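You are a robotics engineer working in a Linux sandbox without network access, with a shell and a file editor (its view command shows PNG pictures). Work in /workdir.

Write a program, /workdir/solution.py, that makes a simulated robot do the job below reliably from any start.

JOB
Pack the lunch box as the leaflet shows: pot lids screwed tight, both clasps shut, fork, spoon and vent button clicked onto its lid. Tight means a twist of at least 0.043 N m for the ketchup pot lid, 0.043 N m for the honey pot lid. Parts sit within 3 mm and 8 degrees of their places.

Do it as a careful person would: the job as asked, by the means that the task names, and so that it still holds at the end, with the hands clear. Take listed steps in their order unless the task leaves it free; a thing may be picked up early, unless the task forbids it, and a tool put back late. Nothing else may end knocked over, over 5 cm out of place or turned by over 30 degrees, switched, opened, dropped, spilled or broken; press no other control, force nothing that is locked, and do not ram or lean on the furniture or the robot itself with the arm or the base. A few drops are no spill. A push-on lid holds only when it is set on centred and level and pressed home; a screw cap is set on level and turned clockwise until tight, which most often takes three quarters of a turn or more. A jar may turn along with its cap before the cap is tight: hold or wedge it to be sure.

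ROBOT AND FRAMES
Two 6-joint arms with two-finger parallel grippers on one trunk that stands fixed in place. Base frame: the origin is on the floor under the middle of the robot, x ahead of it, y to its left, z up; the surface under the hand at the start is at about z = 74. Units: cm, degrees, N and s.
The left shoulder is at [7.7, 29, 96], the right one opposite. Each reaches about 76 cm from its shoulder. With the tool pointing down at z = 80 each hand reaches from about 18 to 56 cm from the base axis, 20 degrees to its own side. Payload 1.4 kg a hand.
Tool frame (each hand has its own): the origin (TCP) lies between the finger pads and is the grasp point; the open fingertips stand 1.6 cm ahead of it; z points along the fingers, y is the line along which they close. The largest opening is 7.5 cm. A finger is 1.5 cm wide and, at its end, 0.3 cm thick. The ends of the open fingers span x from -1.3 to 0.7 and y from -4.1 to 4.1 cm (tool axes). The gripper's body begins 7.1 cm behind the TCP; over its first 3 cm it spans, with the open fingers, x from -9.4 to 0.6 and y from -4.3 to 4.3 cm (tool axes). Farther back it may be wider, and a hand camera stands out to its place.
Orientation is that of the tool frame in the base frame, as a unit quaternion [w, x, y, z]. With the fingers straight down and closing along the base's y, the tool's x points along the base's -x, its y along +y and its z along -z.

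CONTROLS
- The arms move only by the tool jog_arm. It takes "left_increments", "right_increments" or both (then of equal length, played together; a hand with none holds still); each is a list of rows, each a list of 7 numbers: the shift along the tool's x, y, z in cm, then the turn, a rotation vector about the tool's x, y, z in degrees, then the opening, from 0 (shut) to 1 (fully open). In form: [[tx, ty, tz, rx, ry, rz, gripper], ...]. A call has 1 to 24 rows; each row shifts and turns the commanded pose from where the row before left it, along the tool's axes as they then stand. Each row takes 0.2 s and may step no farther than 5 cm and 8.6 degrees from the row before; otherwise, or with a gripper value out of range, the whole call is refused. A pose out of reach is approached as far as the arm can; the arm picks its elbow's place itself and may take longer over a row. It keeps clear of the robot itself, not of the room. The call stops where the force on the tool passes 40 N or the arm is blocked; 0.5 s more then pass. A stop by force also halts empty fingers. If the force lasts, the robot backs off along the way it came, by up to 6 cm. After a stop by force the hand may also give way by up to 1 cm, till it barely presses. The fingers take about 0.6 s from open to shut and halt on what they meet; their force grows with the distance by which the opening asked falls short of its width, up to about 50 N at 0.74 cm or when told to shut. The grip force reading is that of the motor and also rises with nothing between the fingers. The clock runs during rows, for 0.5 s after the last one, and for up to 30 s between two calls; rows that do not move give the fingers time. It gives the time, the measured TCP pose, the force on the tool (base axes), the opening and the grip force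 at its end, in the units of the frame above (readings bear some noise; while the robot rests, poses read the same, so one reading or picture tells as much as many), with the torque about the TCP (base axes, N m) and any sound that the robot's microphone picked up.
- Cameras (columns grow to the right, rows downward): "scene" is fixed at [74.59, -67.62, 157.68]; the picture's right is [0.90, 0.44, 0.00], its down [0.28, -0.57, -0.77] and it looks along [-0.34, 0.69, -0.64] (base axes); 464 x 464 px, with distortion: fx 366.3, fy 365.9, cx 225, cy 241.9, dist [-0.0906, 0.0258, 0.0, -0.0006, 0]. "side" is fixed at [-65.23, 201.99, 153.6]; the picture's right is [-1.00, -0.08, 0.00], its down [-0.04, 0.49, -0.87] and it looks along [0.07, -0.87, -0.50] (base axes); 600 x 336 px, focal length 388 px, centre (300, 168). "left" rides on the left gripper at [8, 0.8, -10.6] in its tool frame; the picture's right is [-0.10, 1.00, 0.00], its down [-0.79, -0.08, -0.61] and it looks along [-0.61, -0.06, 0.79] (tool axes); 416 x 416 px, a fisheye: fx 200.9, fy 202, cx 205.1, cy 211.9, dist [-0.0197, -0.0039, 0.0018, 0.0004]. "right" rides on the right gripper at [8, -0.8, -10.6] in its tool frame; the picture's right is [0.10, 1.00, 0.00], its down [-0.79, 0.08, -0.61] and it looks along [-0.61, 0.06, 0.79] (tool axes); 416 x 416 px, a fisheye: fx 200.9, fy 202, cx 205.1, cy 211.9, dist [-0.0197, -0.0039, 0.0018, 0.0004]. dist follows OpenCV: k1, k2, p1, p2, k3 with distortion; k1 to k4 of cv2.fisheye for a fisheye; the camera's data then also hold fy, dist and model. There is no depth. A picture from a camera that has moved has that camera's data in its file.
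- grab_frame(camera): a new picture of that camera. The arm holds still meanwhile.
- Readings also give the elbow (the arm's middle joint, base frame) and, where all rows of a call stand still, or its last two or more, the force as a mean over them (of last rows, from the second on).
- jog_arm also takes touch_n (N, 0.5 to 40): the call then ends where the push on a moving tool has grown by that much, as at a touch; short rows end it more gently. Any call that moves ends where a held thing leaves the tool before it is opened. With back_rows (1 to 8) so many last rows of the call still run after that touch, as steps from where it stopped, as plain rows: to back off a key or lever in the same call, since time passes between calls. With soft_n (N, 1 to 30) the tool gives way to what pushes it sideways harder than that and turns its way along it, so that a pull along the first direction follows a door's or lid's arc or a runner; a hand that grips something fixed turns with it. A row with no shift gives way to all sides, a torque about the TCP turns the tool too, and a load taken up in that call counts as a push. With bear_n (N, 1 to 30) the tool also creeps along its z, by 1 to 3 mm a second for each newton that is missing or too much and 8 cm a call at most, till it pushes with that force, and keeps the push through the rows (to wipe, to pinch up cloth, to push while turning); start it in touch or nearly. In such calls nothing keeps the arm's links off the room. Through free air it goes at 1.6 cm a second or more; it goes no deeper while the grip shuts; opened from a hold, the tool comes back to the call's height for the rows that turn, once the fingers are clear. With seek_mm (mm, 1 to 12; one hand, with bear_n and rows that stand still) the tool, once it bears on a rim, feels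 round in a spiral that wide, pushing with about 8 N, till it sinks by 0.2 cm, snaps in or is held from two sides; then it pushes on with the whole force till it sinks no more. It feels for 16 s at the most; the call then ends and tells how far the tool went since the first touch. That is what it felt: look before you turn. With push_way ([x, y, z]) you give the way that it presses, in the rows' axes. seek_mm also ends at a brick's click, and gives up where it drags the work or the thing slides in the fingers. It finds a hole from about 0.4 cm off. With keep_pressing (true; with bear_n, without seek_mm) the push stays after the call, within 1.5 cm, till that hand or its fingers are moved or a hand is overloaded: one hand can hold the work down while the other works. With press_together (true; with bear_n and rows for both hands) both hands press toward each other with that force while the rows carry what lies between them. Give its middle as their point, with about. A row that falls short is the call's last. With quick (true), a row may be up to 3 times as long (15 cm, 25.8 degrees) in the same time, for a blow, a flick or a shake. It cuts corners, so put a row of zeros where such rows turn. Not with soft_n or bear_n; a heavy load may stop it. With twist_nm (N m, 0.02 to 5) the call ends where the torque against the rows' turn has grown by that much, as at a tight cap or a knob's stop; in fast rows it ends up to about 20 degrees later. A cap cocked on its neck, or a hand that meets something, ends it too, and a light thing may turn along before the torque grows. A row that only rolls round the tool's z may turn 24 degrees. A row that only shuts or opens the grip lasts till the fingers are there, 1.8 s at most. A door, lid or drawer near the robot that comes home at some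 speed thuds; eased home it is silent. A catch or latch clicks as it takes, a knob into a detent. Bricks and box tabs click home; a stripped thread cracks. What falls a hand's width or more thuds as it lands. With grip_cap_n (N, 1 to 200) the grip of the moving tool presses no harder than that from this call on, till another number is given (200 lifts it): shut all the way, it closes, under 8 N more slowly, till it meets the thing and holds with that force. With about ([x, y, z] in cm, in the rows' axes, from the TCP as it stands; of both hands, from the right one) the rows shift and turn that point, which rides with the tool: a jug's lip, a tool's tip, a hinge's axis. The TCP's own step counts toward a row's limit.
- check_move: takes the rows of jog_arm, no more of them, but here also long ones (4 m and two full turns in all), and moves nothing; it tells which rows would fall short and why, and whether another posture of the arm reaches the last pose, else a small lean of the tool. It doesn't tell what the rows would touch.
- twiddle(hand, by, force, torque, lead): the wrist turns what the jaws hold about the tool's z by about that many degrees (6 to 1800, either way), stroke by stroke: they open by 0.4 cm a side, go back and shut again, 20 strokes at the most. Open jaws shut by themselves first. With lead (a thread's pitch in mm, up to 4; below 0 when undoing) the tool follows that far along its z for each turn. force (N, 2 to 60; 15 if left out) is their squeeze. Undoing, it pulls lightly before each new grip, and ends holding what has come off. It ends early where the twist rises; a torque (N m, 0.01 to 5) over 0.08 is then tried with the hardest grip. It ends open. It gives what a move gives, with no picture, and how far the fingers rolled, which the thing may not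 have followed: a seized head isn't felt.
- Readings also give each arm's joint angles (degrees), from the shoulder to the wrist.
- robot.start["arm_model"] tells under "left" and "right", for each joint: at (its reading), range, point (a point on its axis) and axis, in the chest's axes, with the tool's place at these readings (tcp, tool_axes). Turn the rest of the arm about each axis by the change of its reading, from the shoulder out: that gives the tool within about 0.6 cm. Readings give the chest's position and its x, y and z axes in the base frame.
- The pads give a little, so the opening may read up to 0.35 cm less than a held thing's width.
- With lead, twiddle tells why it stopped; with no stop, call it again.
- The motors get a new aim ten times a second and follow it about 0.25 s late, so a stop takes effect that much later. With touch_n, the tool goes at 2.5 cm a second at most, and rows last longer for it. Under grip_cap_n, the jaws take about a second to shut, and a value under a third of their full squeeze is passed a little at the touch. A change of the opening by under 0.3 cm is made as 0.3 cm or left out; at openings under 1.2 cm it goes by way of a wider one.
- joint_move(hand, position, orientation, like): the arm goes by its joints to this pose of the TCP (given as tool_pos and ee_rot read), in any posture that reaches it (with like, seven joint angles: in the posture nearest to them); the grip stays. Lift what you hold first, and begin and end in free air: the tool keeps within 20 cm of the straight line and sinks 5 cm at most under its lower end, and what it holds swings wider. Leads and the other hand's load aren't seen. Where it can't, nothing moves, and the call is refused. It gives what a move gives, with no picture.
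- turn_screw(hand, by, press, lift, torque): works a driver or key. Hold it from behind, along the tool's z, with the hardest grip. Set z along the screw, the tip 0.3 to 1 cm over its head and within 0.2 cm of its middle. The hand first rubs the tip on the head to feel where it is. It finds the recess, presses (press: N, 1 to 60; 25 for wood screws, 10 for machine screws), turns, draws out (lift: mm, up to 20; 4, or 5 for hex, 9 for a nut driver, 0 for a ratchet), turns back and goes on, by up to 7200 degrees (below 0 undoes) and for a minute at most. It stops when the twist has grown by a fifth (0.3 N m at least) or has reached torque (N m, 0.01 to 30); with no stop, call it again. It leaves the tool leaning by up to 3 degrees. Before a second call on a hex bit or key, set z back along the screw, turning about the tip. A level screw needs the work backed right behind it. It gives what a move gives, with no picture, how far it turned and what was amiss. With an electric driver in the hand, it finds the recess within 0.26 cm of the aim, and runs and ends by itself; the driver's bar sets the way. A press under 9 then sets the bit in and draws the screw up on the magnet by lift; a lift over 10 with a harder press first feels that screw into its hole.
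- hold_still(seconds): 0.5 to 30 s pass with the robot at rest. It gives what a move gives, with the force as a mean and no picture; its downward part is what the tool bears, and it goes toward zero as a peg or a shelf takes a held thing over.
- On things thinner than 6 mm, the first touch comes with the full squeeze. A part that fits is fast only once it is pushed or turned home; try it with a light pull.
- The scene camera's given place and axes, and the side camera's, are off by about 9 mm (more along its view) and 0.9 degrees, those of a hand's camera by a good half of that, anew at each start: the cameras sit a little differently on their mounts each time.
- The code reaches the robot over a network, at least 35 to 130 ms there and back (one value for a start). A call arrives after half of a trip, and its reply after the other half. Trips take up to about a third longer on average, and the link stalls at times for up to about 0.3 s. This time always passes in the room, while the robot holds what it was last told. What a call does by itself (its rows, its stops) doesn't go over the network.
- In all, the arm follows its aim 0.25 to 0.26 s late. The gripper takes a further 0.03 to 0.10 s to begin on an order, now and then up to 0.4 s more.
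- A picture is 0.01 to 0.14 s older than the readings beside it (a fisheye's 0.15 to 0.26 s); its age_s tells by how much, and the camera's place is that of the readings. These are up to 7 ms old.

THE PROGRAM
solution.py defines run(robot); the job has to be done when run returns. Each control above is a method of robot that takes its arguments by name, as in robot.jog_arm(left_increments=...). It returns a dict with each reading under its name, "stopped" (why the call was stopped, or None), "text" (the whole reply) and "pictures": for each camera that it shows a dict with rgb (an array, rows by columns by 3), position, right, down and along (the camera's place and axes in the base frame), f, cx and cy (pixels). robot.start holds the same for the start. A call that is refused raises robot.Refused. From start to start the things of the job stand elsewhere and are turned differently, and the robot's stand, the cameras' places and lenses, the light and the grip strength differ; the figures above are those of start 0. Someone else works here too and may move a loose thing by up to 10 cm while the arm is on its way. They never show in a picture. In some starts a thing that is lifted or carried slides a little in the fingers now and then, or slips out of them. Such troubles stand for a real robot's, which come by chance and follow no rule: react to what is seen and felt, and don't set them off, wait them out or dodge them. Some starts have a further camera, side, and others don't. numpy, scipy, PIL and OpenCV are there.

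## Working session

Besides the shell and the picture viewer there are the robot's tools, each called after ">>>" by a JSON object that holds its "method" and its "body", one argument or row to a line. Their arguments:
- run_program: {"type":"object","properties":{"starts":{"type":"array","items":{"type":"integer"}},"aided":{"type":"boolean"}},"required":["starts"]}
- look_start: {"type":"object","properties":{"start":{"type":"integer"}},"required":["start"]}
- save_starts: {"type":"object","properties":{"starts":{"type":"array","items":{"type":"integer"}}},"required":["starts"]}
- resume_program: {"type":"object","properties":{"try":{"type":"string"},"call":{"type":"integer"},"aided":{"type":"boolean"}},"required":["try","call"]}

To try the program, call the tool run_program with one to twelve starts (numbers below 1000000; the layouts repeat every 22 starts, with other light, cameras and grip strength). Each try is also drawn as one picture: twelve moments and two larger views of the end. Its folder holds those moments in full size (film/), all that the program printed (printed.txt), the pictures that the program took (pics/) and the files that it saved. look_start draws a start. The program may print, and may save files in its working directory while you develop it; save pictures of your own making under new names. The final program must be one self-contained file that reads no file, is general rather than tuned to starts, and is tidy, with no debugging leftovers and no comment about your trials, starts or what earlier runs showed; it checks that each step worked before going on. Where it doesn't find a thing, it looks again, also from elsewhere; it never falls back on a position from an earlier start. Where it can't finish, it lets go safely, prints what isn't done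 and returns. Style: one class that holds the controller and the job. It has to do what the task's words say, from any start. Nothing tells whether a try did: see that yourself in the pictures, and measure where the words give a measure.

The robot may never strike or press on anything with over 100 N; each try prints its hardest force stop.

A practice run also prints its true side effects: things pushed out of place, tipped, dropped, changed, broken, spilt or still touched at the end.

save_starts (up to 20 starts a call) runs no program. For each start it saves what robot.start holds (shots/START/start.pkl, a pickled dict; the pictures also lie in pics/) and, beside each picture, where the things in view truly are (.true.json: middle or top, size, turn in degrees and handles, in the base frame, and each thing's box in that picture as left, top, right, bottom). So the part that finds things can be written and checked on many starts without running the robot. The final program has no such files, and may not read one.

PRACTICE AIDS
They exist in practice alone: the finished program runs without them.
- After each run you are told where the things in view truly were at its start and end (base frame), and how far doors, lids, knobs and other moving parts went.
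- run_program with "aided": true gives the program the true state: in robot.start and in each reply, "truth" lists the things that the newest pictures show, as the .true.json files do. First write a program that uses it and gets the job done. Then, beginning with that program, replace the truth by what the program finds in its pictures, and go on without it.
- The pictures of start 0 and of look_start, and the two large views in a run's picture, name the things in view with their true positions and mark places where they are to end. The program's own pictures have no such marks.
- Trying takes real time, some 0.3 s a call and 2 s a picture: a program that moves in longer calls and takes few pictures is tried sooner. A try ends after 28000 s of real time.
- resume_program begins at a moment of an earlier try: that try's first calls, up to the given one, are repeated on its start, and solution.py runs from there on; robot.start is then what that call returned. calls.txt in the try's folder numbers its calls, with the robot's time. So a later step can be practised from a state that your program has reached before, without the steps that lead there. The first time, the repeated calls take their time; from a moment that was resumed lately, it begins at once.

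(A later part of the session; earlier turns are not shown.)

```bash
cd /workdir && cat src/e_see.py src/f_views.py src/g_survey.py src/h_find.py
```

```text
    # ------------------------------------------------------------ seeing

    def look(self, arm):
        picture = self.robot.grab_frame(camera=arm.hand)["pictures"][arm.hand]
        view = make_view(picture, np.eye(4), arm.gains)
        view.held = arm.held and (arm.held.name, arm.held.in_hand)
        view.arm, view.q, view.way, view.width = arm, arm.q.copy(), arm.way.copy(), arm.width
        return self.placed(view)

    def placed(self, view):
        """Gives a view its camera's pose, by the present calibration."""
        view.tool = true_tool(view.arm.hand, view.q, view.way, self.errors(view.arm))
        view.T = view.tool @ view.arm.mount
        view.blockers = [(body, view.tool) for body in gripper(round(view.width, 1))]
        if view.held:
            view.blockers += [(body, view.tool @ view.held[1]) for body in KINDS[view.held[0]].bodies]
        return view

    def fit_mount(self, arm, views):
        """Finds how the camera sits on the hand from where it sees the fingers."""
        built = nominal_mount(arm.hand)
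        lever = shifted_origin(-built[:3, 3])
        sights = [(Record(**{**vars(view), "T": built, "blockers": []}), gripper(round(view.width, 1)))
                  for view in views]
        found = fit(sights, np.eye(4), lever @ np.diag(MOUNT_SPREAD ** 2) @ lever.T, (16, 10, 6, 4, 3, 2, 2))
        arm.mount = inv(found.T) @ built
        return found

    def box_doubt(self, view):
        """How the unknowns shift the box in a view, and how far off it may therefore be seen."""
        lever = shifted_origin(self.box.T[:3, 3] - view.tool[:3, 3])
        slope = np.zeros((6, len(self.doubt)))
        slope[:, view.arm.slots] = -lever @ error_slopes(view.arm.hand, view.q, view.way)
        slope[:, -6:] = np.eye(6)
        return slope, slope @ self.doubt @ slope.T + lever @ np.diag(POSE_NOISE ** 2) @ lever.T

    def learn(self, view, found):
        """Lets a fit of the box improve both the arm's calibration and the box's pose."""
        slope, spread = self.box_doubt(view)
        gain = self.doubt @ slope.T @ np.linalg.inv(spread)
        step = gain @ gap(found.T, self.box.T)
        self.doubt -= gain @ (spread - found.cov) @ gain.T
        self.state += step[:-6]
        self.box.T = nudged(self.box.T, step[-6:])
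    def over(self, arm, point, turn=0.0, pitch=0.0):
        """Tool axes above a point, turned and pitched from the way the arm reaches out to it."""
        return tool_axes(np.degrees(np.arctan2(point[1] - 30 * SIDE[arm.hand], point[0] - 6)) + turn, pitch)

    def within_reach(self, arm, T, elbow=26):
        """T, drawn back toward the shoulder as far as the arm needs."""
        inward = unit(np.r_[(6, 30 * SIDE[arm.hand]) - T[:2, 3], 0])
        for back in np.arange(0, 40, 1.0):
            q = self.joints(arm, moved(T, back * inward), 2)
            if q is not None and q[2] > elbow:
                return moved(T, back * inward)
        raise RuntimeError("a place is out of reach")

    def vantage(self, arm, point, distance, turn=0.0, pitch=10.0):
        """A tool pose from which the camera sees the point clear of the fingers."""
        axes = self.over(arm, point, turn, pitch)
        return self.within_reach(arm, pose(point - axes @ (CAMERA_AT + distance * unit(Z - 0.25 * X)), axes), 45)

    def home(self, arm):
        return pose((25, 38 * SIDE[arm.hand], 99), tool_axes(0, 0))

    def retire(self, arm):
        if not arm.home:
            self.travel(arm, self.home(arm))
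            arm.home = True

    def use(self, arm):
        """Clears the table of the other arm."""
        self.retire(self.arms[arm is self.arms[0]])
        arm.home = False
    # ------------------------------------------------------------ the first survey

    def balance(self, arm, views):
        """Takes the camera's colour cast out of its pictures, and finds its mount."""
        mean = np.mean([view.picture["rgb"][view.valid].mean(0) for view in views], 0)
        arm.gains = np.array([0.98, 1.0, 0.885]) * mean[1] / mean
        for view in views:
            vars(view).update(vars(make_view(view.picture, view.T, arm.gains)))
        self.fit_mount(arm, views)
        for view in views:
            self.placed(view)

    def spot_box(self, views):
        """The box's rough pose, up to a half turn; None if it does not show."""
        teal = mapper(views, MAT + 3)(lambda view: tint(view, "teal")) > 0.5
        patch = largest_patch(cv2.morphologyEx(np.uint8(teal), cv2.MORPH_OPEN, np.ones((9, 9))))
        return pose((*patch[0], MAT), patch[1] * Z) if patch and patch[2] > 18 and patch[3] > 10 else None

    def loosen_box(self, shift=3.0, turn=6.0):
        """Forgets exactly where the box stands."""
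        self.doubt[-6:] = self.doubt[:, -6:] = 0
        self.doubt[-6:, -6:] = np.diag([shift, shift, 0.02, 0.05, 0.05, turn]) ** 2

    def sight_box(self, view):
        """Fits the box in a view and learns from it; gives its pose as seen from there, or None."""
        spread = self.box_doubt(self.placed(view))[1]
        sights, start = [(view, self.box_bodies())], self.box.T
        unsure = np.sqrt(np.diag(spread)[:2])
        if norm(unsure) > 1.5:
            trials = [fit(sights, moved(start, (i * unsure[0], j * unsure[1], 0)), spread, (24, 16, 10, 6, 3), start)
                      for i in (-1, 0, 1) for j in (-1, 0, 1)]
            start = max(trials, key=lambda found: found.support * found.count).T
        reaches = (16, 12, 8, 6, 4, 3, 2, 2) if norm(unsure) > 0.5 else (5, 3, 2, 2)
        found = fit(sights, start, spread, reaches, self.box.T)
        view.support = found.support
        if found.support < 0.6 or found.count < 40:
            return None
        from_tool = inv(view.tool) @ found.T
        self.learn(view, found)
        return self.placed(view).tool @ from_tool

    def box_bodies(self):
        return [BOX_SHELL] + BOX_LUGS + clasp(1, CLASP_OPEN) + clasp(-1, CLASP_OPEN)

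    def calibrate(self, views):
        """Learns the arms' errors from views of the box, the nearest first."""
        views = sorted(views, key=lambda view: norm(view.T[:3, 3] - self.box.T[:3, 3]))
        for shift in (4.0, 1.0):
            self.doubt = np.diag(np.r_[ERRORS_SPREAD.ravel(), ERRORS_SPREAD.ravel(), np.ones(6)] ** 2)
            self.loosen_box(shift)
            missed = [view for view in views if self.sight_box(view) is None]
            missed = [view for view in missed if self.sight_box(view) is None]
        for view in views:
            self.placed(view)
        return len(missed) < len(views) / 3

    def overview(self, arm):
        """Pictures of the table from high over the arm's side of it."""
        side, views = SIDE[arm.hand], []
        for x, y, turn, pitch in ((34, 40, -10, 0), (51, 43, -15, 14), (54, 28, 0, 18), (47, 10, 0, 14), (35, 10, 10, 0)):
            place = (x, y * side, 97)
            self.glide(arm, self.within_reach(arm, pose(place, self.over(arm, place, turn * side, pitch)), 45))
            views.append(self.look(arm))
        return views

    def circle_box(self, arm):
        """Pictures of the box from postures as different as may be."""
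        views = []
        for distance, turn, pitch in ((25, -45, 20), (21, 10, 24), (28, 60, 8), (23, -5, 2)):
            T = self.vantage(arm, self.box.T[:3, 3] + 3 * Z, distance, turn * SIDE[arm.hand], pitch)
            self.glide(arm, self.within_reach(arm, moved(T, max(86 - T[2, 3], 0) * Z), 45))
            views.append(self.look(arm))
        return views

    def survey(self):
        """Calibrates both arms and finds the mat, the box and the parts."""
        self.send(*[self.route(arm, [self.home(arm)], 4.5) for arm in self.arms])
        views, spots = [], []
        for arm in self.arms[::-1]:
            wide = self.overview(arm)
            self.balance(arm, wide)
            self.box.T = self.spot_box(wide)
            if self.box.T is None:
                raise RuntimeError("the box is not to be seen")
            spots.append(self.box.T[:3, 3])
            views += wide + self.circle_box(arm)
            self.glide(arm, self.home(arm))
        self.box.T = pose(np.mean(spots, 0), self.box.T[:3, :3])
        self.calibrate(views)
        self.find_mat(views)
        if self.ring_end(views) < 0:
            self.box.T = self.box.T @ pose(turn=180 * Z)
        for view in views:
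            view.blockers.append((BOX_SHELL, self.box.T))
        self.parts = self.search([step.name for step in STEPS], views, [self.box])
        first, second = self.named("divider")
        self.parts.append(Record(name="rack", packed=None,
                                 T=pose((*(first.T + second.T)[:2, 3] / 2, MAT), heading(first.T) * Z)))

    def named(self, name):
        return [part for part in self.parts if part.name == name]
    # ------------------------------------------------------------ finding the parts

    def find_mat(self, views):
        def beige(view):
            red, green, blue = channels(view)
            warmth = (red - blue) / (green + 1)
            return np.where((np.abs(warmth - 0.08) < 0.24) & (red > 0.85 * green), ramp(warmth, 0.0, 0.15), 0.5)
        found = candidates("mat", mapper(views, MAT)(beige), np.arange(78, 102, 0.5), 1)
        if not found:
            raise RuntimeError("the mat is not to be seen")
        self.mat = found[0]

    def off_mat(self, points):
        return beside("mat", carry(inv(self.mat), points))

    def ring_end(self, views):
        """Above zero if the rings lie toward the box's x, below zero if they lie the other way."""
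        angles = np.radians(np.arange(0, 360, 10))
        circle = np.c_[np.cos(angles), np.sin(angles), 0 * angles]
        total = 0.0
        for view in views:
            eye = view.T[:3, 3]
            walls = [(body, self.box.T) for body in BOX_WALLS] + view.blockers
            for end in (1, -1):
                rings = carry(self.box.T, [np.concatenate([circle * radius + (7.8 * end, side, 0.6) for side in (3.6, -3.6)])
                                           for radius in np.arange(1.7, 2.9, 0.1)])
                pixels = project(view, rings)
                free = np.min([entry(body, T, eye, unit(rings[6] - eye)) for body, T in walls], 0) > norm(rings[6] - eye)
                shade = np.log(sample(channels(view)[1], pixels) + 5)
                ridge = np.minimum(np.abs(np.diff(shade, 2, 0)).sum(0), 0.6)[free & in_picture(view, pixels[6])]
                total += end * ridge.mean() if len(ridge) > 20 else 0
        return total

    def rests(self, name, T):
        """The poses in which a part may lie at T, flat or leaning on the mat's edge, and how unsure each is."""
        level = pose((*T[:2, 3], 0), heading(T) * Z)
        if name == "divider":
            return [(moved(level, (MAT + 0.5) * Z), np.array([1, 1, 0.15, 0.5, 0.5, 8]))]
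        points, planes = carry(level, sole(name)), []
        outside = self.off_mat(points)
        rows = np.c_[np.ones(len(points)), (points - level[:3, 3])[:, :2]]
        for edge in (0, 0.8, -0.8):
            ground = np.where(outside < edge, MAT, TABLE)
            plane = ground[0] * X if np.ptp(ground) == 0 else linprog(X, -rows, -ground, bounds=(None, None)).x
            if all(norm((plane - other) * (1, 8, 8)) > 0.5 for other in planes):
                planes.append(plane)
        return [(pose((*T[:2, 3], z), rot(np.degrees([dy, -dx, 0])) @ level[:3, :3]),
                 np.array([1, 1, 0.2, 5, 5, 8] if np.hypot(dx, dy) > 0.01 else [1, 1, 0.1, 0.5, 0.5, 8]))
                for z, dx, dy in planes if np.hypot(dx, dy) < 0.7] or [(moved(level, MAT * Z), np.array([1, 1, 0.4, 5, 5, 8]))]

    def fit_lying(self, name, T, views, reaches):
        """Fits a part that lies near T, in whichever way of resting suits the pictures best."""
        sights = [(view, KINDS[name].bodies) for view in views]
        prior, spread = self.rests(name, T)[0]
        T = fit(sights, T, spread + (0, 0, 0.1, 0, 0, 0), reaches, prior).T
        found = max((fit(sights, prior, spread, (5, 3, 2, 2)) for prior, spread in self.rests(name, T)), key=rating)
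        found.T[2, 3] += max(TABLE - carry(found.T, sole(name))[:, 2].min(), 0)
        return found

    def showing(self, views, point, count):
        """The nearest views in which nothing known hides the point."""
        def shows(view):
            way = point - view.T[:3, 3]
            return in_picture(view, project(view, point[None]))[0] and all(
                entry(body, T, view.T[:3, 3], unit(way)[None])[0] > norm(way) for body, T in view.blockers)
        return sorted(filter(shows, views), key=lambda view: norm(point - view.T[:3, 3]))[:count]

    def examine(self, name, T, views):
        """Fits a kind near T in several views, and rates how much it looks the part."""
        bodies = KINDS[name].bodies
        views = self.showing(views, carry(T, KINDS[name].size[2] * 0.7 * Z), 7)
        if len(views) < 2:
            return Record(name=name, T=T, rating=0.0, packed=None, step=None)
        T = self.fit_lying(name, T, views, (10, 7, 5, 3)).T
        ratings = [rating(fit([(view, bodies)], T, (0.12, 0.12, 0.05, 0.5, 0.5, 0.5), (3, 2))) for view in views]
        afloat = max(min(abs(T[2, 3] - prior[2, 3]) for prior, _ in self.rests(name, T)) - 0.2, 0)
        return Record(name=name, T=T, rating=np.mean(ratings) / (1 + (afloat / 0.7) ** 2), packed=None, step=None)

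    def search(self, names, views, taken=()):
        """Finds one part for each name, apart from the places that are taken; the missing are left out."""
        level, found = None, []
        for name in sorted(set(names), key=lambda name: KINDS[name].size[2]):
            part = KINDS[name]
            if level != round(0.7 * part.size[2]):
                level = round(0.7 * part.size[2])
                average = mapper(views, MAT + level)
            votes = average(lambda view: tint(view, part.colour))
            angles = range(0, 180 if part.period else 1, 5)
            for T in candidates(name, votes, angles, 1 + 3 * names.count(name)):
                if self.off_mat(T[:3, 3]) < 16 and not any(overlaps(other, name, T) for other in taken):
                    found += [self.examine(name, self.rests(name, T)[0][0] @ pose(turn=turn * Z), views)
                              for turn in ((0, 180) if part.period == 360 else (0,))]
        self.found = found
        spots = []
        for part in sorted(found, key=lambda part: -part.rating):
            spot = next((spot for spot in spots if overlaps(next(iter(spot.values())), part.name, part.T)), None)
            if spot is None:
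                spots.append({part.name: part})
            else:
                spot.setdefault(part.name, part)
        ratings = np.array([[spot[name].rating if name in spot else 0 for spot in spots] for name in names])
        return [spots[k][names[i]] for i, k in zip(*linear_sum_assignment(-ratings)) if ratings[i, k] > 0.25]
```

```bash
cd /workdir && cat src/i_plan.py src/j_handle.py src/k_steps.py
```

```text
    # ------------------------------------------------------------ planning

    def where(self, part):
        return part.T if part.packed is None else self.box.T @ part.packed

    def things(self, *but):
        """The names and poses of all known things, but for the given ones."""
        return [(part.name, self.where(part)) for part in (self.box, *self.parts)
                if not any(part is other for other in but)]

    def room(self, name, T, things):
        """For each hold of a part at T, how far the hand stays beside all that is as high as it is."""
        points = carry_all(T @ holds(name).tools, gripper_points(round(KINDS[name].width + 0.2, 1)))
        room = np.where((points[..., 0] < 18) & (points[..., 2] < 92), -1.0, 1.5)
        low = points[..., 2] < MAT + 8.2
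        points, least = points[low], room[low]
        depth = np.where(self.off_mat(points) < 0.2, MAT, TABLE) - points[:, 2]
        least[depth > -0.05] = 0.15
        least[(depth > 0.6) | (points[:, 2] < TABLE)] = -1
        for other, place in things:
            if beside(other, carry(inv(place), T[:3, 3])) < 14 + KINDS[name].size[0] / 3:
                local = carry(inv(place), points)
                for item in KINDS[other].prisms:
                    under = local[:, 2] < item.size[2] + 0.1
                    away = rounded_distance(local[under] - item.at, item.size, item.corner)
                    least[under] = np.minimum(least[under], np.abs(away) - item.wall / 2 if item.wall else away)
        room[low] = least
        return room.min(-1)

    def effort(self, name, poses, room=1.5):
        """How awkward each hold of a part at one or many poses is for each arm; infinite if it cannot be.

        The axes of the result are those of the poses, then arm, grip and turn.
        """
        tools, costs = poses[..., None, None, :, :] @ holds(name).tools, []
        for arm in self.arms:
            low, high = (rough_joints(arm.hand, tools + np.outer((0, 0, lift, 0), (0, 0, 0, 1)), self.errors(arm))
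                         for lift in (0, 5))
            cost = (np.maximum(62 - high[..., 2], 0) / 20) ** 2 + (np.maximum(np.abs(low[..., 5]) - 70, 0) / 40) ** 2 \
                + (low[..., 5] / 200) ** 2 + 0.25 / (np.maximum(room, 0) + 0.05) - 0.16 + holds(name).costs[:, None] / 2
            costs.append(np.where(allowed(low, 4) & allowed(high, 4) & (np.asarray(room) > 0.1), cost, np.inf))
        return np.stack(costs, -3)

    def seating(self, step, boxes, room):
        """The effort of putting a step's part in its place, for one or many poses of the box."""
        effort = step.care * self.effort(step.name, boxes @ moved(step.place, step.drop * Z), room)
        if step.name.endswith("pot lid"):  # the hand needs play to turn it clockwise
            return np.max([np.roll(effort, k, -1) for k in range(4)], 0)
        return effort

    def seat_room(self, step):
        packed = [(other.name, self.box.T @ other.place) for other in STEPS[:[id(s) for s in STEPS].index(id(step))]]
        return self.room(step.name, self.box.T @ moved(step.place, step.drop * Z), [("box", self.box.T)] + packed)

    def plan(self, part, putting):
        """The easiest way for one arm to take a part and put it down, given the effort of the latter."""
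        room = self.room(part.name, self.where(part), self.things(part))
        taking = self.effort(part.name, self.where(part), room)
        costs = taking.min(-1) + putting.min(-1)
        arm, grip = np.unravel_index(np.argmin(costs), costs.shape)
        take, put = np.argmin(taking[arm, grip]), np.argmin(putting[arm, grip])
        return Record(cost=costs[arm, grip], arm=self.arms[arm], grip=grip, take=take, put=put, room=room[grip, take])

    def spot(self, part, step, box, keep_clear=()):
        """A free place on the mat where a part can be set down and from which it can go into the box."""
        name, kind = part.name, KINDS[part.name]
        things = self.things(part) + list(keep_clear)
        taking = self.effort(name, self.where(part), self.room(name, self.where(part), self.things(part))).min(-1)
        seating = self.seating(step, box, self.seat_room(step)).min(-1)
        poses = self.mat @ np.array([pose((x, y, 0), turn * Z) for x in np.arange(-35, 36, 1.5)
                                     for y in np.arange(-15, 16, 1.5) for turn in range(0, kind.period or 1, 30)])
        poses[:, 2, 3] = MAT
        poses = poses[self.off_mat(carry_all(poses, footprint(name))).max(-1) < -0.8]
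        space = np.minimum(spacing(name, poses, things), 4)
        poses, space = poses[space > 1.0], space[space > 1.0]
        if not len(poses):
            return Record(cost=np.inf)

        def cost(effort):
            return (taking + effort.min(-1)).min((-2, -1)) + (seating + effort.min(-1)).min((-2, -1))
        costs = np.concatenate([cost(self.effort(name, batch)) for batch in np.array_split(poses, len(poses) // 100 + 1)])
        costs = costs + 3 / space ** 2
        best = Record(cost=np.inf)
        for k in np.argsort(costs)[:12]:
            if costs[k] < best.cost:
                effort = self.effort(name, poses[k], self.room(name, poses[k], things))
                if cost(effort) + 3 / space[k] ** 2 < best.cost:
                    best = Record(cost=cost(effort) + 3 / space[k] ** 2, T=poses[k], effort=effort)
        return best

    def sweep(self, goal):
        return [("box", between(self.box.T, goal, part)) for part in np.linspace(0, 1, 6)]

    def in_the_way(self, part, goals):
        """Whether a part is in the box's way to each of the goals."""
        shares = np.linspace(0, 1, 5)[:, None, None, None]
        poses = shares * goals + (1 - shares) * self.box.T
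        space = spacing("box", poses, [(part.name, part.T)])
        return (space.min(0) < np.minimum(space[0] - 0.3, 1.0)) | (space[-1] < np.minimum(space[0] - 0.3, 1.8))

    def workplace(self):
        """Where the box is best packed: in easy reach, with few parts to be moved aside or handed over."""
        square = 90 * np.sign(heading(self.box.T))
        goals = np.array([pose((x, y, MAT), (square + turn) * Z) for x in np.arange(40, 53, 1.5)
                          for y in np.arange(-12, 13, 2) for turn in (-24, -12, 0, 12, 24)])
        goals = goals[self.off_mat(carry_all(goals, footprint("box") * (0.8, 1, 1))).max(-1) < -1.2]
        for part in self.named("rack") + self.named("divider"):
            goals = goals[~self.in_the_way(part, goals)]
        goals = np.concatenate([goals, [self.box.T]])
        costs = sum(PARKING * (3 if part.name == "box lid" else 1) * self.in_the_way(part, goals) for part in self.parts)
        taking = self.effort("box", self.box.T, self.room("box", self.box.T, self.things(self.box))).min(-1)
        costs = costs + np.r_[(taking + self.effort("box", goals[:-1]).min(-1)).min((1, 2)) / 2 + PARKING, 0]
        waiting = list(self.parts)
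        for step in STEPS:
            part = waiting.pop([part.name for part in waiting].index(step.name))
            taking = self.effort(part.name, part.T, self.room(part.name, part.T, self.things(part))).min(-1)
            room = self.seat_room(step)
            seating = np.concatenate([self.seating(step, batch, room).min(-1) for batch in np.array_split(goals, 6)])
            handed = min(taking.min(), 20) + seating.min((1, 2)) + HANDING_OVER * (3 if part.name == "box lid" else 1)
            costs = costs + np.minimum(np.minimum((taking + seating).min((1, 2)), handed), 100)
        self.note("workplace", costs.min(), costs[-1])
        return goals[np.argmin(costs)]
    # ------------------------------------------------------------ handling the parts

    def among(self, view, part):
        """The view with all that may hide the part as its blockers."""
        near = self.where(part)[:3, 3] if part is not view.arm.held else view.tool[:3, 3]
        blockers = [(body, view.tool) for body in gripper(round(view.width, 1))]
        for name, T in self.things(part, view.arm.held):
            away = beside(name, carry(inv(T), near))
            if name == "box":
                blockers += [(body, T) for body in BOX_WALLS + self.box_bodies()[1:]]
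            elif away < 12 and not (name.endswith("cup") and away < 0):
                blockers += [(body, T) for body in KINDS[name].bodies]
        return Record(**{**vars(view), "blockers": blockers})

    def lowest(self, arm, T):
        points = gripper_points(0.0)
        if arm.held:
            points = np.concatenate([points, carry(arm.held.in_hand, sole(arm.held.name))])
        return carry(T, points)[:, 2].min()

    def travel(self, arm, T):
        """Takes the tool to T, no higher than it must to clear what lies on the way."""
        here = self.tool(arm)
        way = np.linspace(here[:3, 3], T[:3, 3], 16)
        width = 7 + (KINDS[arm.held.name].size[0] / 2 if arm.held else 0)
        top = max([MAT] + [place[2, 3] + KINDS[name].size[2] for name, place in self.things(arm.held)
                           if beside(name, carry(inv(place), way)).min() < width])
        rises = [top + 2.0 - self.lowest(arm, end) for end in (here, T)]
        poses = [self.within_reach(arm, moved(end, rise * Z)) for end, rise in zip((here, T), rises) if rise > 0.4]
        self.glide(arm, *poses, self.within_reach(arm, T), pace=3.0 if arm.held else 4.5)

    def locate(self, part, view):
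        """Finds a lying part anew from close by."""
        if part.packed is not None:
            return self.inspect(part, view)
        found = self.fit_lying(part.name, part.T, [self.among(view, part)], (16, 12, 8, 5, 3))
        self.note("locate", part.name, gap(found.T, part.T), lean(found.T), found.support, found.miss, view=view, part=(part.name, found.T))
        if found.support < 0.5:
            raise LookupError(f"the {part.name} is not where it was")
        part.T = found.T

    def inspect(self, part, view):
        """Finds anew how a part lies in or on the box."""
        box = self.seen_box(view)
        found = fit([(self.among(view, part), KINDS[part.name].bodies)], box @ part.packed,
                    (0.5, 0.5, 0.06, 0.5, 0.5, 5), (8, 5, 3, 2, 2))
        self.note("inspect", part.name, gap(inv(box) @ found.T, part.packed), found.support, found.miss, view=view, part=(part.name, found.T))
        if found.support < 0.35:
            raise LookupError(f"the {part.name} is not where it was")
        part.packed = inv(box) @ found.T

    def seen_box(self, view):
        box = self.sight_box(view)
        if box is None:
            self.loosen_box(1.2, 4)
            box = self.sight_box(view)
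        if box is None:
            self.note("nobox", view.support, view=view)
            raise LookupError("the box is not where it was")
        return box

    def measure(self, arm, view, slide=0.15):
        """Finds how the held part sits in the fingers."""
        part = arm.held
        axes = np.kron(np.eye(2), view.tool[:3, :3])
        spread = axes @ np.diag(np.array([slide, 0.08, slide, 1.5, 20 * slide, 1.5]) ** 2) @ axes.T
        found = fit([(self.among(view, part), KINDS[part.name].bodies)], view.tool @ part.in_hand, spread, (8, 5, 3, 2, 2))
        self.note("measure", part.name, gap(inv(view.tool) @ found.T, part.in_hand), found.support, found.miss,
                  view=view, part=(part.name, found.T))
        if not part.name.endswith("cup"):
            part.in_hand = inv(view.tool) @ found.T

    def pick(self, part, putting):
        """Takes a part in the way that best suits where it is to go; gives the plan."""
        kind, ways = KINDS[part.name], holds(part.name)
        for _ in range(4):
            plan = self.plan(part, putting)
            if plan.cost == np.inf:
                raise LookupError(f"the {part.name} is out of reach")
            arm, before = plan.arm, self.where(part)
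            self.note("PLAN", part.name, arm.hand, plan.cost, 180 - lean(ways.grips[plan.grip]), plan.room)
            self.use(arm)
            arm.opening = min(kind.width + 0.2 + 1.1 * plan.room, WIDEST)
            self.travel(arm, moved(before @ ways.tools[plan.grip, plan.take], 5 * Z))
            if part is self.box:
                self.seen_box(self.look(arm))
            else:
                self.locate(part, self.look(arm))
            T = self.where(part)
            room = self.room(part.name, T, self.things(part))
            if norm(T[:3, 3] - before[:3, 3]) < 2 and room[plan.grip, plan.take] > 0.5 * plan.room \
                    and self.effort(part.name, T, room)[int(arm is self.arms[1]), plan.grip, plan.take] < np.inf:
                break
        T, grip = T @ ways.turns[plan.take], ways.grips[plan.grip]
        goal = T @ grip
        self.poise(arm, goal, TIP * Z, 0.15, 0.35, by=[moved(goal, max(kind.size[2] - kind.tips + 0.7, 2) * Z)])
        self.sink(arm, moved(goal, 0.05 * Z), TIP * Z)
        self.note("down", gap(self.tool(arm), goal))
        self.grip(arm, 0.25 if part.name.endswith("cup") else 0, kind.squeeze, rest=4)
        self.note("picked", gap(self.tool(arm), goal), arm.width, self.reply[arm.hand + "_grasp_force"])
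        if abs(arm.width - kind.width) > 0.7:
            raise LookupError(f"the fingers missed the {part.name}")
        part.in_hand = nudged(inv(grip), gap(inv(self.tool(arm)) @ T, inv(grip)) * (1, 0, 1, 0, 1, 0))
        part.T, part.packed, arm.held = T, None, part
        return plan

    def lift(self, arm, height=4.0):
        self.go(arm, self.within_reach(arm, moved(self.tool(arm), height * Z)), pace=1.8, rest=0)

    def sighted(self, arm, place, slide):
        """The tool pose that brings the held part to a place in the box, by a new picture of both."""
        view = self.look(arm)
        self.seen = self.seen_box(view)
        self.measure(arm, view, slide)
        return self.seen @ place @ inv(arm.held.in_hand)

    def astray(self, arm, place):
        """How far the held part is from a place in the box."""
        return gap(inv(self.seen) @ self.tool(arm) @ arm.held.in_hand, place)

    def push(self, arm, forces, point, q=None):
        """Pushes down with these forces in turn, one to a row."""
        q = arm.q.copy() if q is None else q
        return self.send((arm, [self.bearing(arm, q, -force * Z, point) for force in forces]), rest=0)

    def release(self, arm, room):
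        """Opens the fingers as far as there is room."""
        part = arm.held
        part.T, arm.held = self.tool(arm) @ part.in_hand, None
        self.grip(arm, max(KINDS[part.name].width + 0.25 + min(room, 1.0), 1.25))

    def rise(self, arm, height):
        """Draws the fingertips straight up to a height."""
        tool = self.tool(arm)
        self.go(arm, self.within_reach(arm, moved(tool, max(height - self.lowest(arm, tool), 1) * Z)), pace=1.3)

    def set_aside(self, part, spot):
        plan = self.pick(part, spot.effort)
        arm, T = plan.arm, spot.T @ holds(part.name).turns[plan.put]
        self.lift(arm)
        self.travel(arm, moved(T @ inv(part.in_hand), 2.5 * Z))
        self.measure(arm, self.look(arm), 0.3)
        goal = T @ inv(part.in_hand)
        self.poise(arm, goal, part.in_hand[:3, 3], 0.3, 0.3)
        self.sink(arm, moved(goal, -0.1 * Z), part.in_hand[:3, 3])
        self.release(arm, 1.0)
        self.rise(arm, MAT + 5)
        self.locate(part, self.look(arm))
    # ------------------------------------------------------------ the steps of the job

    def bring_box(self):
        """Clears the way and slides the box to where both hands reach it well."""
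        goal = self.workplace()
        self.note("GOAL", goal[:2, 3], heading(goal), [part.name for part in self.parts if self.in_the_way(part, goal[None])[0]])
        if np.allclose(goal, self.box.T):
            return
        for part in self.parts:
            if self.in_the_way(part, goal[None])[0]:
                step = next(step for step in STEPS if step.name == part.name)
                self.set_aside(part, self.spot(part, step, goal, self.sweep(goal)))
        plan = self.pick(self.box, self.effort("box", goal, self.room("box", goal, self.things(self.box))))
        arm, end = plan.arm, goal @ inv(self.box.in_hand)
        self.go(arm, moved(self.tool(arm), 0.5 * Z), moved(end, 0.5 * Z), end, pace=1.0)
        self.release(arm, 1.5)
        self.box.T = pose((*self.box.T[:2, 3], MAT), heading(self.box.T) * Z)
        self.rise(arm, MAT + 9)
        self.loosen_box(1.0, 4)
        self.seen_box(self.look(arm))
        self.note("box at", gap(self.box.T, goal))

    def fetch(self, step):
        """Takes up the part for a step, by way of a free place if no one hand can do it all."""
        room = self.seat_room(step)
        seating = self.seating(step, self.box.T, room)
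        part = min((part for part in self.named(step.name) if part.step in (None, step)),
                   key=lambda part: (part.step is None, self.plan(part, seating).cost))
        part.step, cost = step, self.plan(part, seating).cost
        if cost > 2 * seating.min() + 3:
            spot = self.spot(part, step, self.box.T)
            if spot.cost + 2 < cost:
                self.set_aside(part, spot)
        plan = self.pick(part, seating)
        self.lift(plan.arm)
        return plan.arm, moved(step.place, step.drop * Z) @ holds(step.name).turns[plan.put], room[plan.grip, plan.put]

    def pack(self, step):
        arm, place, room = self.fetch(step)
        part = arm.held
        if step.name == "box lid":
            self.cover(arm, place)
        else:
            self.travel(arm, moved(self.box.T @ place @ inv(part.in_hand), max(7 - place[2, 3], 2.8) * Z))
            goal = self.sighted(arm, place, 0.3)
            put = {"divider": self.slot, "pot": self.seat, "lid": self.screw, "button": self.click, "spoon": self.click,
                   "fork": self.click}.get(step.name.split()[-1], self.lay)
            put(arm, place, goal)
        self.note("put", self.astray(arm, place), arm.q[2], room)
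        self.release(arm, room)
        part.packed = moved(place, -step.drop * Z)
        self.rise(arm, MAT + max(7, place[2, 3] + 5))
        self.inspect(part, self.look(arm))
        self.note("END", step.name, gap(part.packed, moved(place, -step.drop * Z)), *true_local(self, step.name))

    def aligned(self, arm, place, goal, height):
        """Lines the held part up over its place, at the height where it begins to enter; gives the goal anew."""
        self.poise(arm, moved(goal, height * Z), arm.held.in_hand[:3, 3], 0.06)
        goal = self.sighted(arm, place, 0.05)
        self.trim(arm, moved(goal, height * Z), arm.held.in_hand[:3, 3], 0.035)
        self.note("aligned", self.astray(arm, place))
        return goal

    def lay(self, arm, place, goal):
        foot = arm.held.in_hand[:3, 3]
        self.poise(arm, goal, foot, 0.06, by=[moved(goal, max(6 - place[2, 3], 1.5) * Z)])
        self.sink(arm, moved(goal, -0.05 * Z), foot)

    def slot(self, arm, place, goal):
        goal = self.aligned(arm, place, goal, 5.2)
        foot = arm.held.in_hand[:3, 3]
        self.sink(arm, moved(goal, 5.0 * Z), foot)
        self.trim(arm, moved(goal, 4.3 * Z), foot, 0.035)
        self.sink(arm, moved(goal, 4.0 * Z), foot)
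        self.note("rib", self.astray(arm, place))
        self.go(arm, moved(goal, 3.2 * Z), pace=0.6, rest=0)
        self.note("in", self.astray(arm, place))
        self.go(arm, moved(goal, -0.1 * Z), pace=0.6)

    def seat(self, arm, place, goal):
        self.go(arm, moved(goal, 5.5 * Z), pace=1.3, rest=0)
        goal = self.aligned(arm, place, goal, 0.55)
        foot = arm.held.in_hand[:3, 3]
        self.sink(arm, moved(goal, -0.05 * Z), foot)
        self.note("sunk", self.astray(arm, place))
        self.push(arm, (3, 6, 6, 3, 0), foot)
```

```bash
cd /workdir && cat ex/rec.py ex/e9.py build.py vv.py dev2.py; ls runs; for s in 3 9 10 14; do echo == $s; wc -l runs/018_start$s/log.txt; done; ls runs/018_start3 | head -30
```

```text
import pickle,os,time,traceback
np.set_printoptions(precision=2,suppress=True,linewidth=200)
class Rec:
    """records calls for offline use"""
    def __init__(s,robot): s._r=robot; s.start=robot.start; s.Refused=robot.Refused; s.n=0; s.f=open('calls.pkl','wb'); s.truth=robot.start.get('truth'); pickle.dump(('start',{},robot.start),s.f)
    def __getattr__(s,name):
        def call(**k):
            t=time.time(); r=getattr(s._r,name)(**k); s.n+=1; r['wall']=(t,time.time()-t)
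            if r.get('truth'): s.truth=r['truth']
            snd=[l for l in r.get('text','').split('\n') if 'sound' in l.lower() or 'click' in l.lower() or 'thud' in l.lower()]
            if snd or r.get('stopped'): open('log.txt','a').write('#%d !! %s %s\n'%(s.n,snd,(r.get('stopped') or '')[:110]))
            pickle.dump((name,k,{a:b for a,b in r.items() if a!='pictures'}),s.f); s.f.flush(); return r
        return call
QUIET=[False]
def _fmt(a):
    if isinstance(a,np.ndarray): return '['+' '.join('%.2f'%x if abs(x)<10 else '%.1f'%x for x in a.ravel()).replace('0.','.')+']'
    return '%.2f'%a if isinstance(a,(float,np.floating)) else str(a)
def note(self,*a,view=None,part=None):
    line='#%d '%self.robot.n+' '.join(map(_fmt,a))
    open('log.txt','a').write(line+'\n')
    if not QUIET[0]: print(line)
    if view is not None:
        pic=dict(view.picture); pic['rgb']=cv2.imencode('.png',pic['rgb'])[1]
        with open('views.pkl','ab') as f: pickle.dump(dict(n=self.robot.n,line=line,pic=pic,T=view.T,tool=view.tool,width=view.width,gains=view.arm.gains,part=part,things=self.things() if self.mat is not None else None,held=view.held),f)
LunchPacker.note=note
def save(p,tag=''):
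    pickle.dump({k:v for k,v in vars(p).items() if k not in('robot','found','reply')},open('state_%d.pkl'%p.robot.n,'wb')); open('log.txt','a').write('#%d SAVED %s\n'%(p.robot.n,tag))
    if not QUIET[0]: print('#%d saved'%p.robot.n,tag)
def load(p,run,n):
    vars(p).update(pickle.load(open('/workdir/runs/%s/state_%d.pkl'%(run,n),'rb'))); p.robot.n=n
    for k in p.parts:
        if getattr(k,'step',None): k.step=next(s for s in STEPS if s.name==k.step.name and np.allclose(s.place,k.step.place,atol=.5))
def true_local(p,name):
    """pose of a thing in the box frame, by the truth"""
    name={'purple cup':'purple','pink cup':'pink','box lid':'box lid'}.get(name,name); tr=p.robot.truth or []; b=[t for t in tr if t['name']=='lunch box']
    if not b: return 'no truth'
    B=pose(np.subtract(b[0]['centre'],(0,0,2.8)),b[0]['yaw']*Z)
    return [np.r_[carry(inv(B),t['centre'])[:2],t['foot_top_z'][0]-B[2,3],wrapped(t['yaw']-b[0]['yaw']),t['tilt']] for t in tr if name in t['name'] and ('lid' in name or 'lid' not in t['name']) and norm(carry(inv(B),t['centre'])[:2])<13]
def run(robot):
    robot=Rec(robot); p=LunchPacker(robot); QUIET[0]=True; t=time.time()
    p.screw=p.click=None
    p.survey(); save(p,'survey'); p.bring_box(); save(p,'box')
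    for st in STEPS[:11]:
        p.pack(st); save(p,st.name)
    print(time.time()-t)
#!/usr/bin/env python3
import sys,glob
s='\n\n'.join(open(f).read().strip('\n')+'\n' for f in sorted(glob.glob('/workdir/src/[a-d]_*.py')))
s+=''.join('\n'+open(f).read().strip('\n')+'\n' for f in sorted(glob.glob('/workdir/src/[e-y]_*.py')))
s+='\n\n'+'\n\n'.join(open(f).read() for f in (['/workdir/ex/rec.py']+sys.argv[1:] if sys.argv[1:] else ['/workdir/src/z_run.py']))
open('/workdir/solution.py','w').write(s); compile(s,'solution.py','exec'); print(len(s.splitlines()),'lines')
"""vv.py RUN n.. : views noted at these call numbers, with the models drawn"""
from dev2 import *
run=sys.argv[1]; want=[int(a) for a in sys.argv[2:] if a.isdigit()]; Z_=[float(a[1:]) for a in sys.argv[2:] if a[0]=='z']; f=open(f'runs/{run}/views.pkl','rb'); ims=[]
while True:
    try: d=pickle.load(f)
    except EOFError: break
    if d['n'] not in want: continue
    d['pic']['rgb']=cv2.imdecode(d['pic']['rgb'],1); v=make_view(d['pic'],d['T'],d['gains']); v.blockers=[(b,d['tool']) for b in gripper(round(d['width'],1))]
    it=[(KINDS[d['part'][0]].bodies,d['part'][1])] if d['part'] else []
    if Z_: im=zoom(v,carry(d['part'][1],.5*Z),Z_[0],items=it if 'raw' not in sys.argv else [],n=400)
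    else: im=cv2.resize(draw(v,it+[([BOX_SHELL],d['things'][0][1])],2),(500,500),interpolation=cv2.INTER_AREA)
    ims.append(label(im,d['line'][:28]))
sheet(ims,min(len(ims),4 if Z_ else 3))
from dev import *
NEEDED=[s.name for s in STEPS]
def packer(start,robot=None):
    s=''.join(open(f).read().strip('\n')+'\n\n' for f in sorted(glob.glob('/workdir/src/[d-y]_*.py')))
    import dev
    exec(compile(s,'cls','exec'),vars(dev))
    return dev.LunchPacker(robot or Record(start=start))
def logviews(p,run,s):
    L=pickle.load(open(f'{run}/log.pkl','rb')); st=pickle.load(open(f'shots/{s}/start.pkl','rb')); cmd={h:toolpose(st,h) for h in SIDE}; out=[]
    for e in L:
        if e[0]=='jog':
            for r in e[2]: cmd[e[1]]=cmd[e[1]]@pose(r[:3],r[3:6])
        elif e[0]=='pic' and e[1] in SIDE:
            arm=p.arms[list(SIDE).index(e[1])]; p.read(e[3]); arm.aim=inverse(e[1],cmd[e[1]])
            if arm.aim is None or np.abs(arm.aim-arm.q).max()>3: arm.aim=arm.q
            p.robot=Record(grab_frame=lambda camera:e[2]); out.append(p.look(arm))
    return out
def unpack(d):
    v=make_view(d['pic'],d['T']); v.tool=d['tool']; v.width=d['width']; v.blockers=[(b,v.tool) for b in gripper(round(v.width,1))]; return v
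def zoom(v,P,size,sc=8,items=(),pts=(),gam=.8,n=420):
    """a pinhole picture looking at P, upright, `size` cm wide"""
    e=v.T[:3,3]; f=unit(np.array(P,float)-e); r=unit(np.cross(f,Z)); d=np.cross(f,r); k=size/n
    i,j=np.meshgrid(np.arange(n)-n/2,np.arange(n)-n/2); G=np.array(P)+i[...,None]*k*r+j[...,None]*k*d
    im=cv2.remap(v.picture['rgb'].astype(np.float32),project(v,G).astype(np.float32),None,cv2.INTER_LANCZOS4); im=np.ascontiguousarray((255*(im/255).clip(0,1)**gam).astype(np.uint8)[...,::-1])
    D=norm(np.array(P)-e)
    def px(Q): Q=np.array(Q,float)-e; return np.c_[Q@r,Q@d]/(Q@f)[:,None]*D/k+n/2
    for bodies,T in items:
        l=outline(v,bodies,T,spacing=1.5)
        if l is None: continue
        ee,w=find_edges(v,l,2)
        for p,a,b in zip(px(l.points),ee,w): cv2.circle(im,tuple(np.int32(p*16)),16,(255,255,255) if b>.5 and abs(a)<1 else (0,0,0),-1,cv2.LINE_AA,4)
    for Q in pts:
        for p in px(Q): cv2.circle(im,tuple(np.int32(p*16)),20,(0,255,255),-1,cv2.LINE_AA,4)
    return im
def loadcalls(run):
    f=open(f'{run}/calls.pkl','rb'); out=[]
    while True:
        try: out.append(pickle.load(f))
        except EOFError: return out
def runpic(run,n,cam):
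    d=json.load(open(f'{run}/pics/{n:03d}_{cam}.json')); d['rgb']=cv2.imread(f'{run}/pics/{n:03d}_{cam}.png')[...,::-1]; return d
def rundir(s): return sorted(glob.glob(f'/workdir/runs/01[347]_start{s}'))[0]
def surveyed(s,run=None):
    """packer and its views from a logged run"""
    run=run or rundir(s); C=loadcalls(run); p=packer(C[0][2]); out=[]
    fs=[f for f in sorted(glob.glob(run+'/pics/*.png'),key=lambda f:int(os.path.basename(f).split('_')[0])) if not os.path.basename(f).startswith('000_')]
    for name,k,r in C[1:]:
        if name=='grab_frame':
            f=fs.pop(0); n,cam=os.path.basename(f)[:-4].split('_'); pic=runpic(run,int(n),cam)
            if cam in SIDE:
                p.robot=Record(grab_frame=lambda camera:{'pictures':{cam:pic}}); out.append(p.look(p.arms[list(SIDE).index(cam)]))
        elif 'left_tool_pos' in r: p.read(r)
    return p,out
TN={'lunch box':'box','egg bread finger':'bread','pink snack cup':'pink cup','purple snack cup':'purple cup','cherry tomato':'tomato','round cheese':'cheese','lunch box lid':'box lid','lunch fork':'fork','lunch spoon':'spoon'}
def ready(s):
    p,V=surveyed(s); p.state,p.doubt,A,T=pickle.load(open(f'v/cal{s}.pkl','rb')); p.box=Record(name='box',T=T)
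    for a,(m,g) in zip(p.arms,A): a.mount,a.gains=m,g
    for v in V: vars(v).update(vars(make_view(v.picture,v.T,v.arm.gains))); p.placed(v)
    return p,V
002_start1
004_start0
005_start0
006_start0
007_start0
008_start0
008_start3
008_start9
009_start0
010_start0
011_start0
012_start0
013_start0
013_start1
014_start10
014_start11
014_start2
014_start3
014_start4
014_start5
014_start6
014_start7
014_start8
014_start9
015_start3
016_start3
017_start12
017_start13
017_start14
017_start15
017_start16
017_start17
017_start18
017_start19
017_start20
017_start21
018_start10
018_start14
018_start3
018_start9
== 3
33 runs/018_start3/log.txt
== 9
17 runs/018_start9/log.txt
== 10
46 runs/018_start10/log.txt
== 14
39 runs/018_start14/log.txt
calls.pkl
calls.txt
film
film.png
log.txt
pics
printed.txt
solution.py
state_110.pkl
state_39.pkl
state_81.pkl
views.pkl
```

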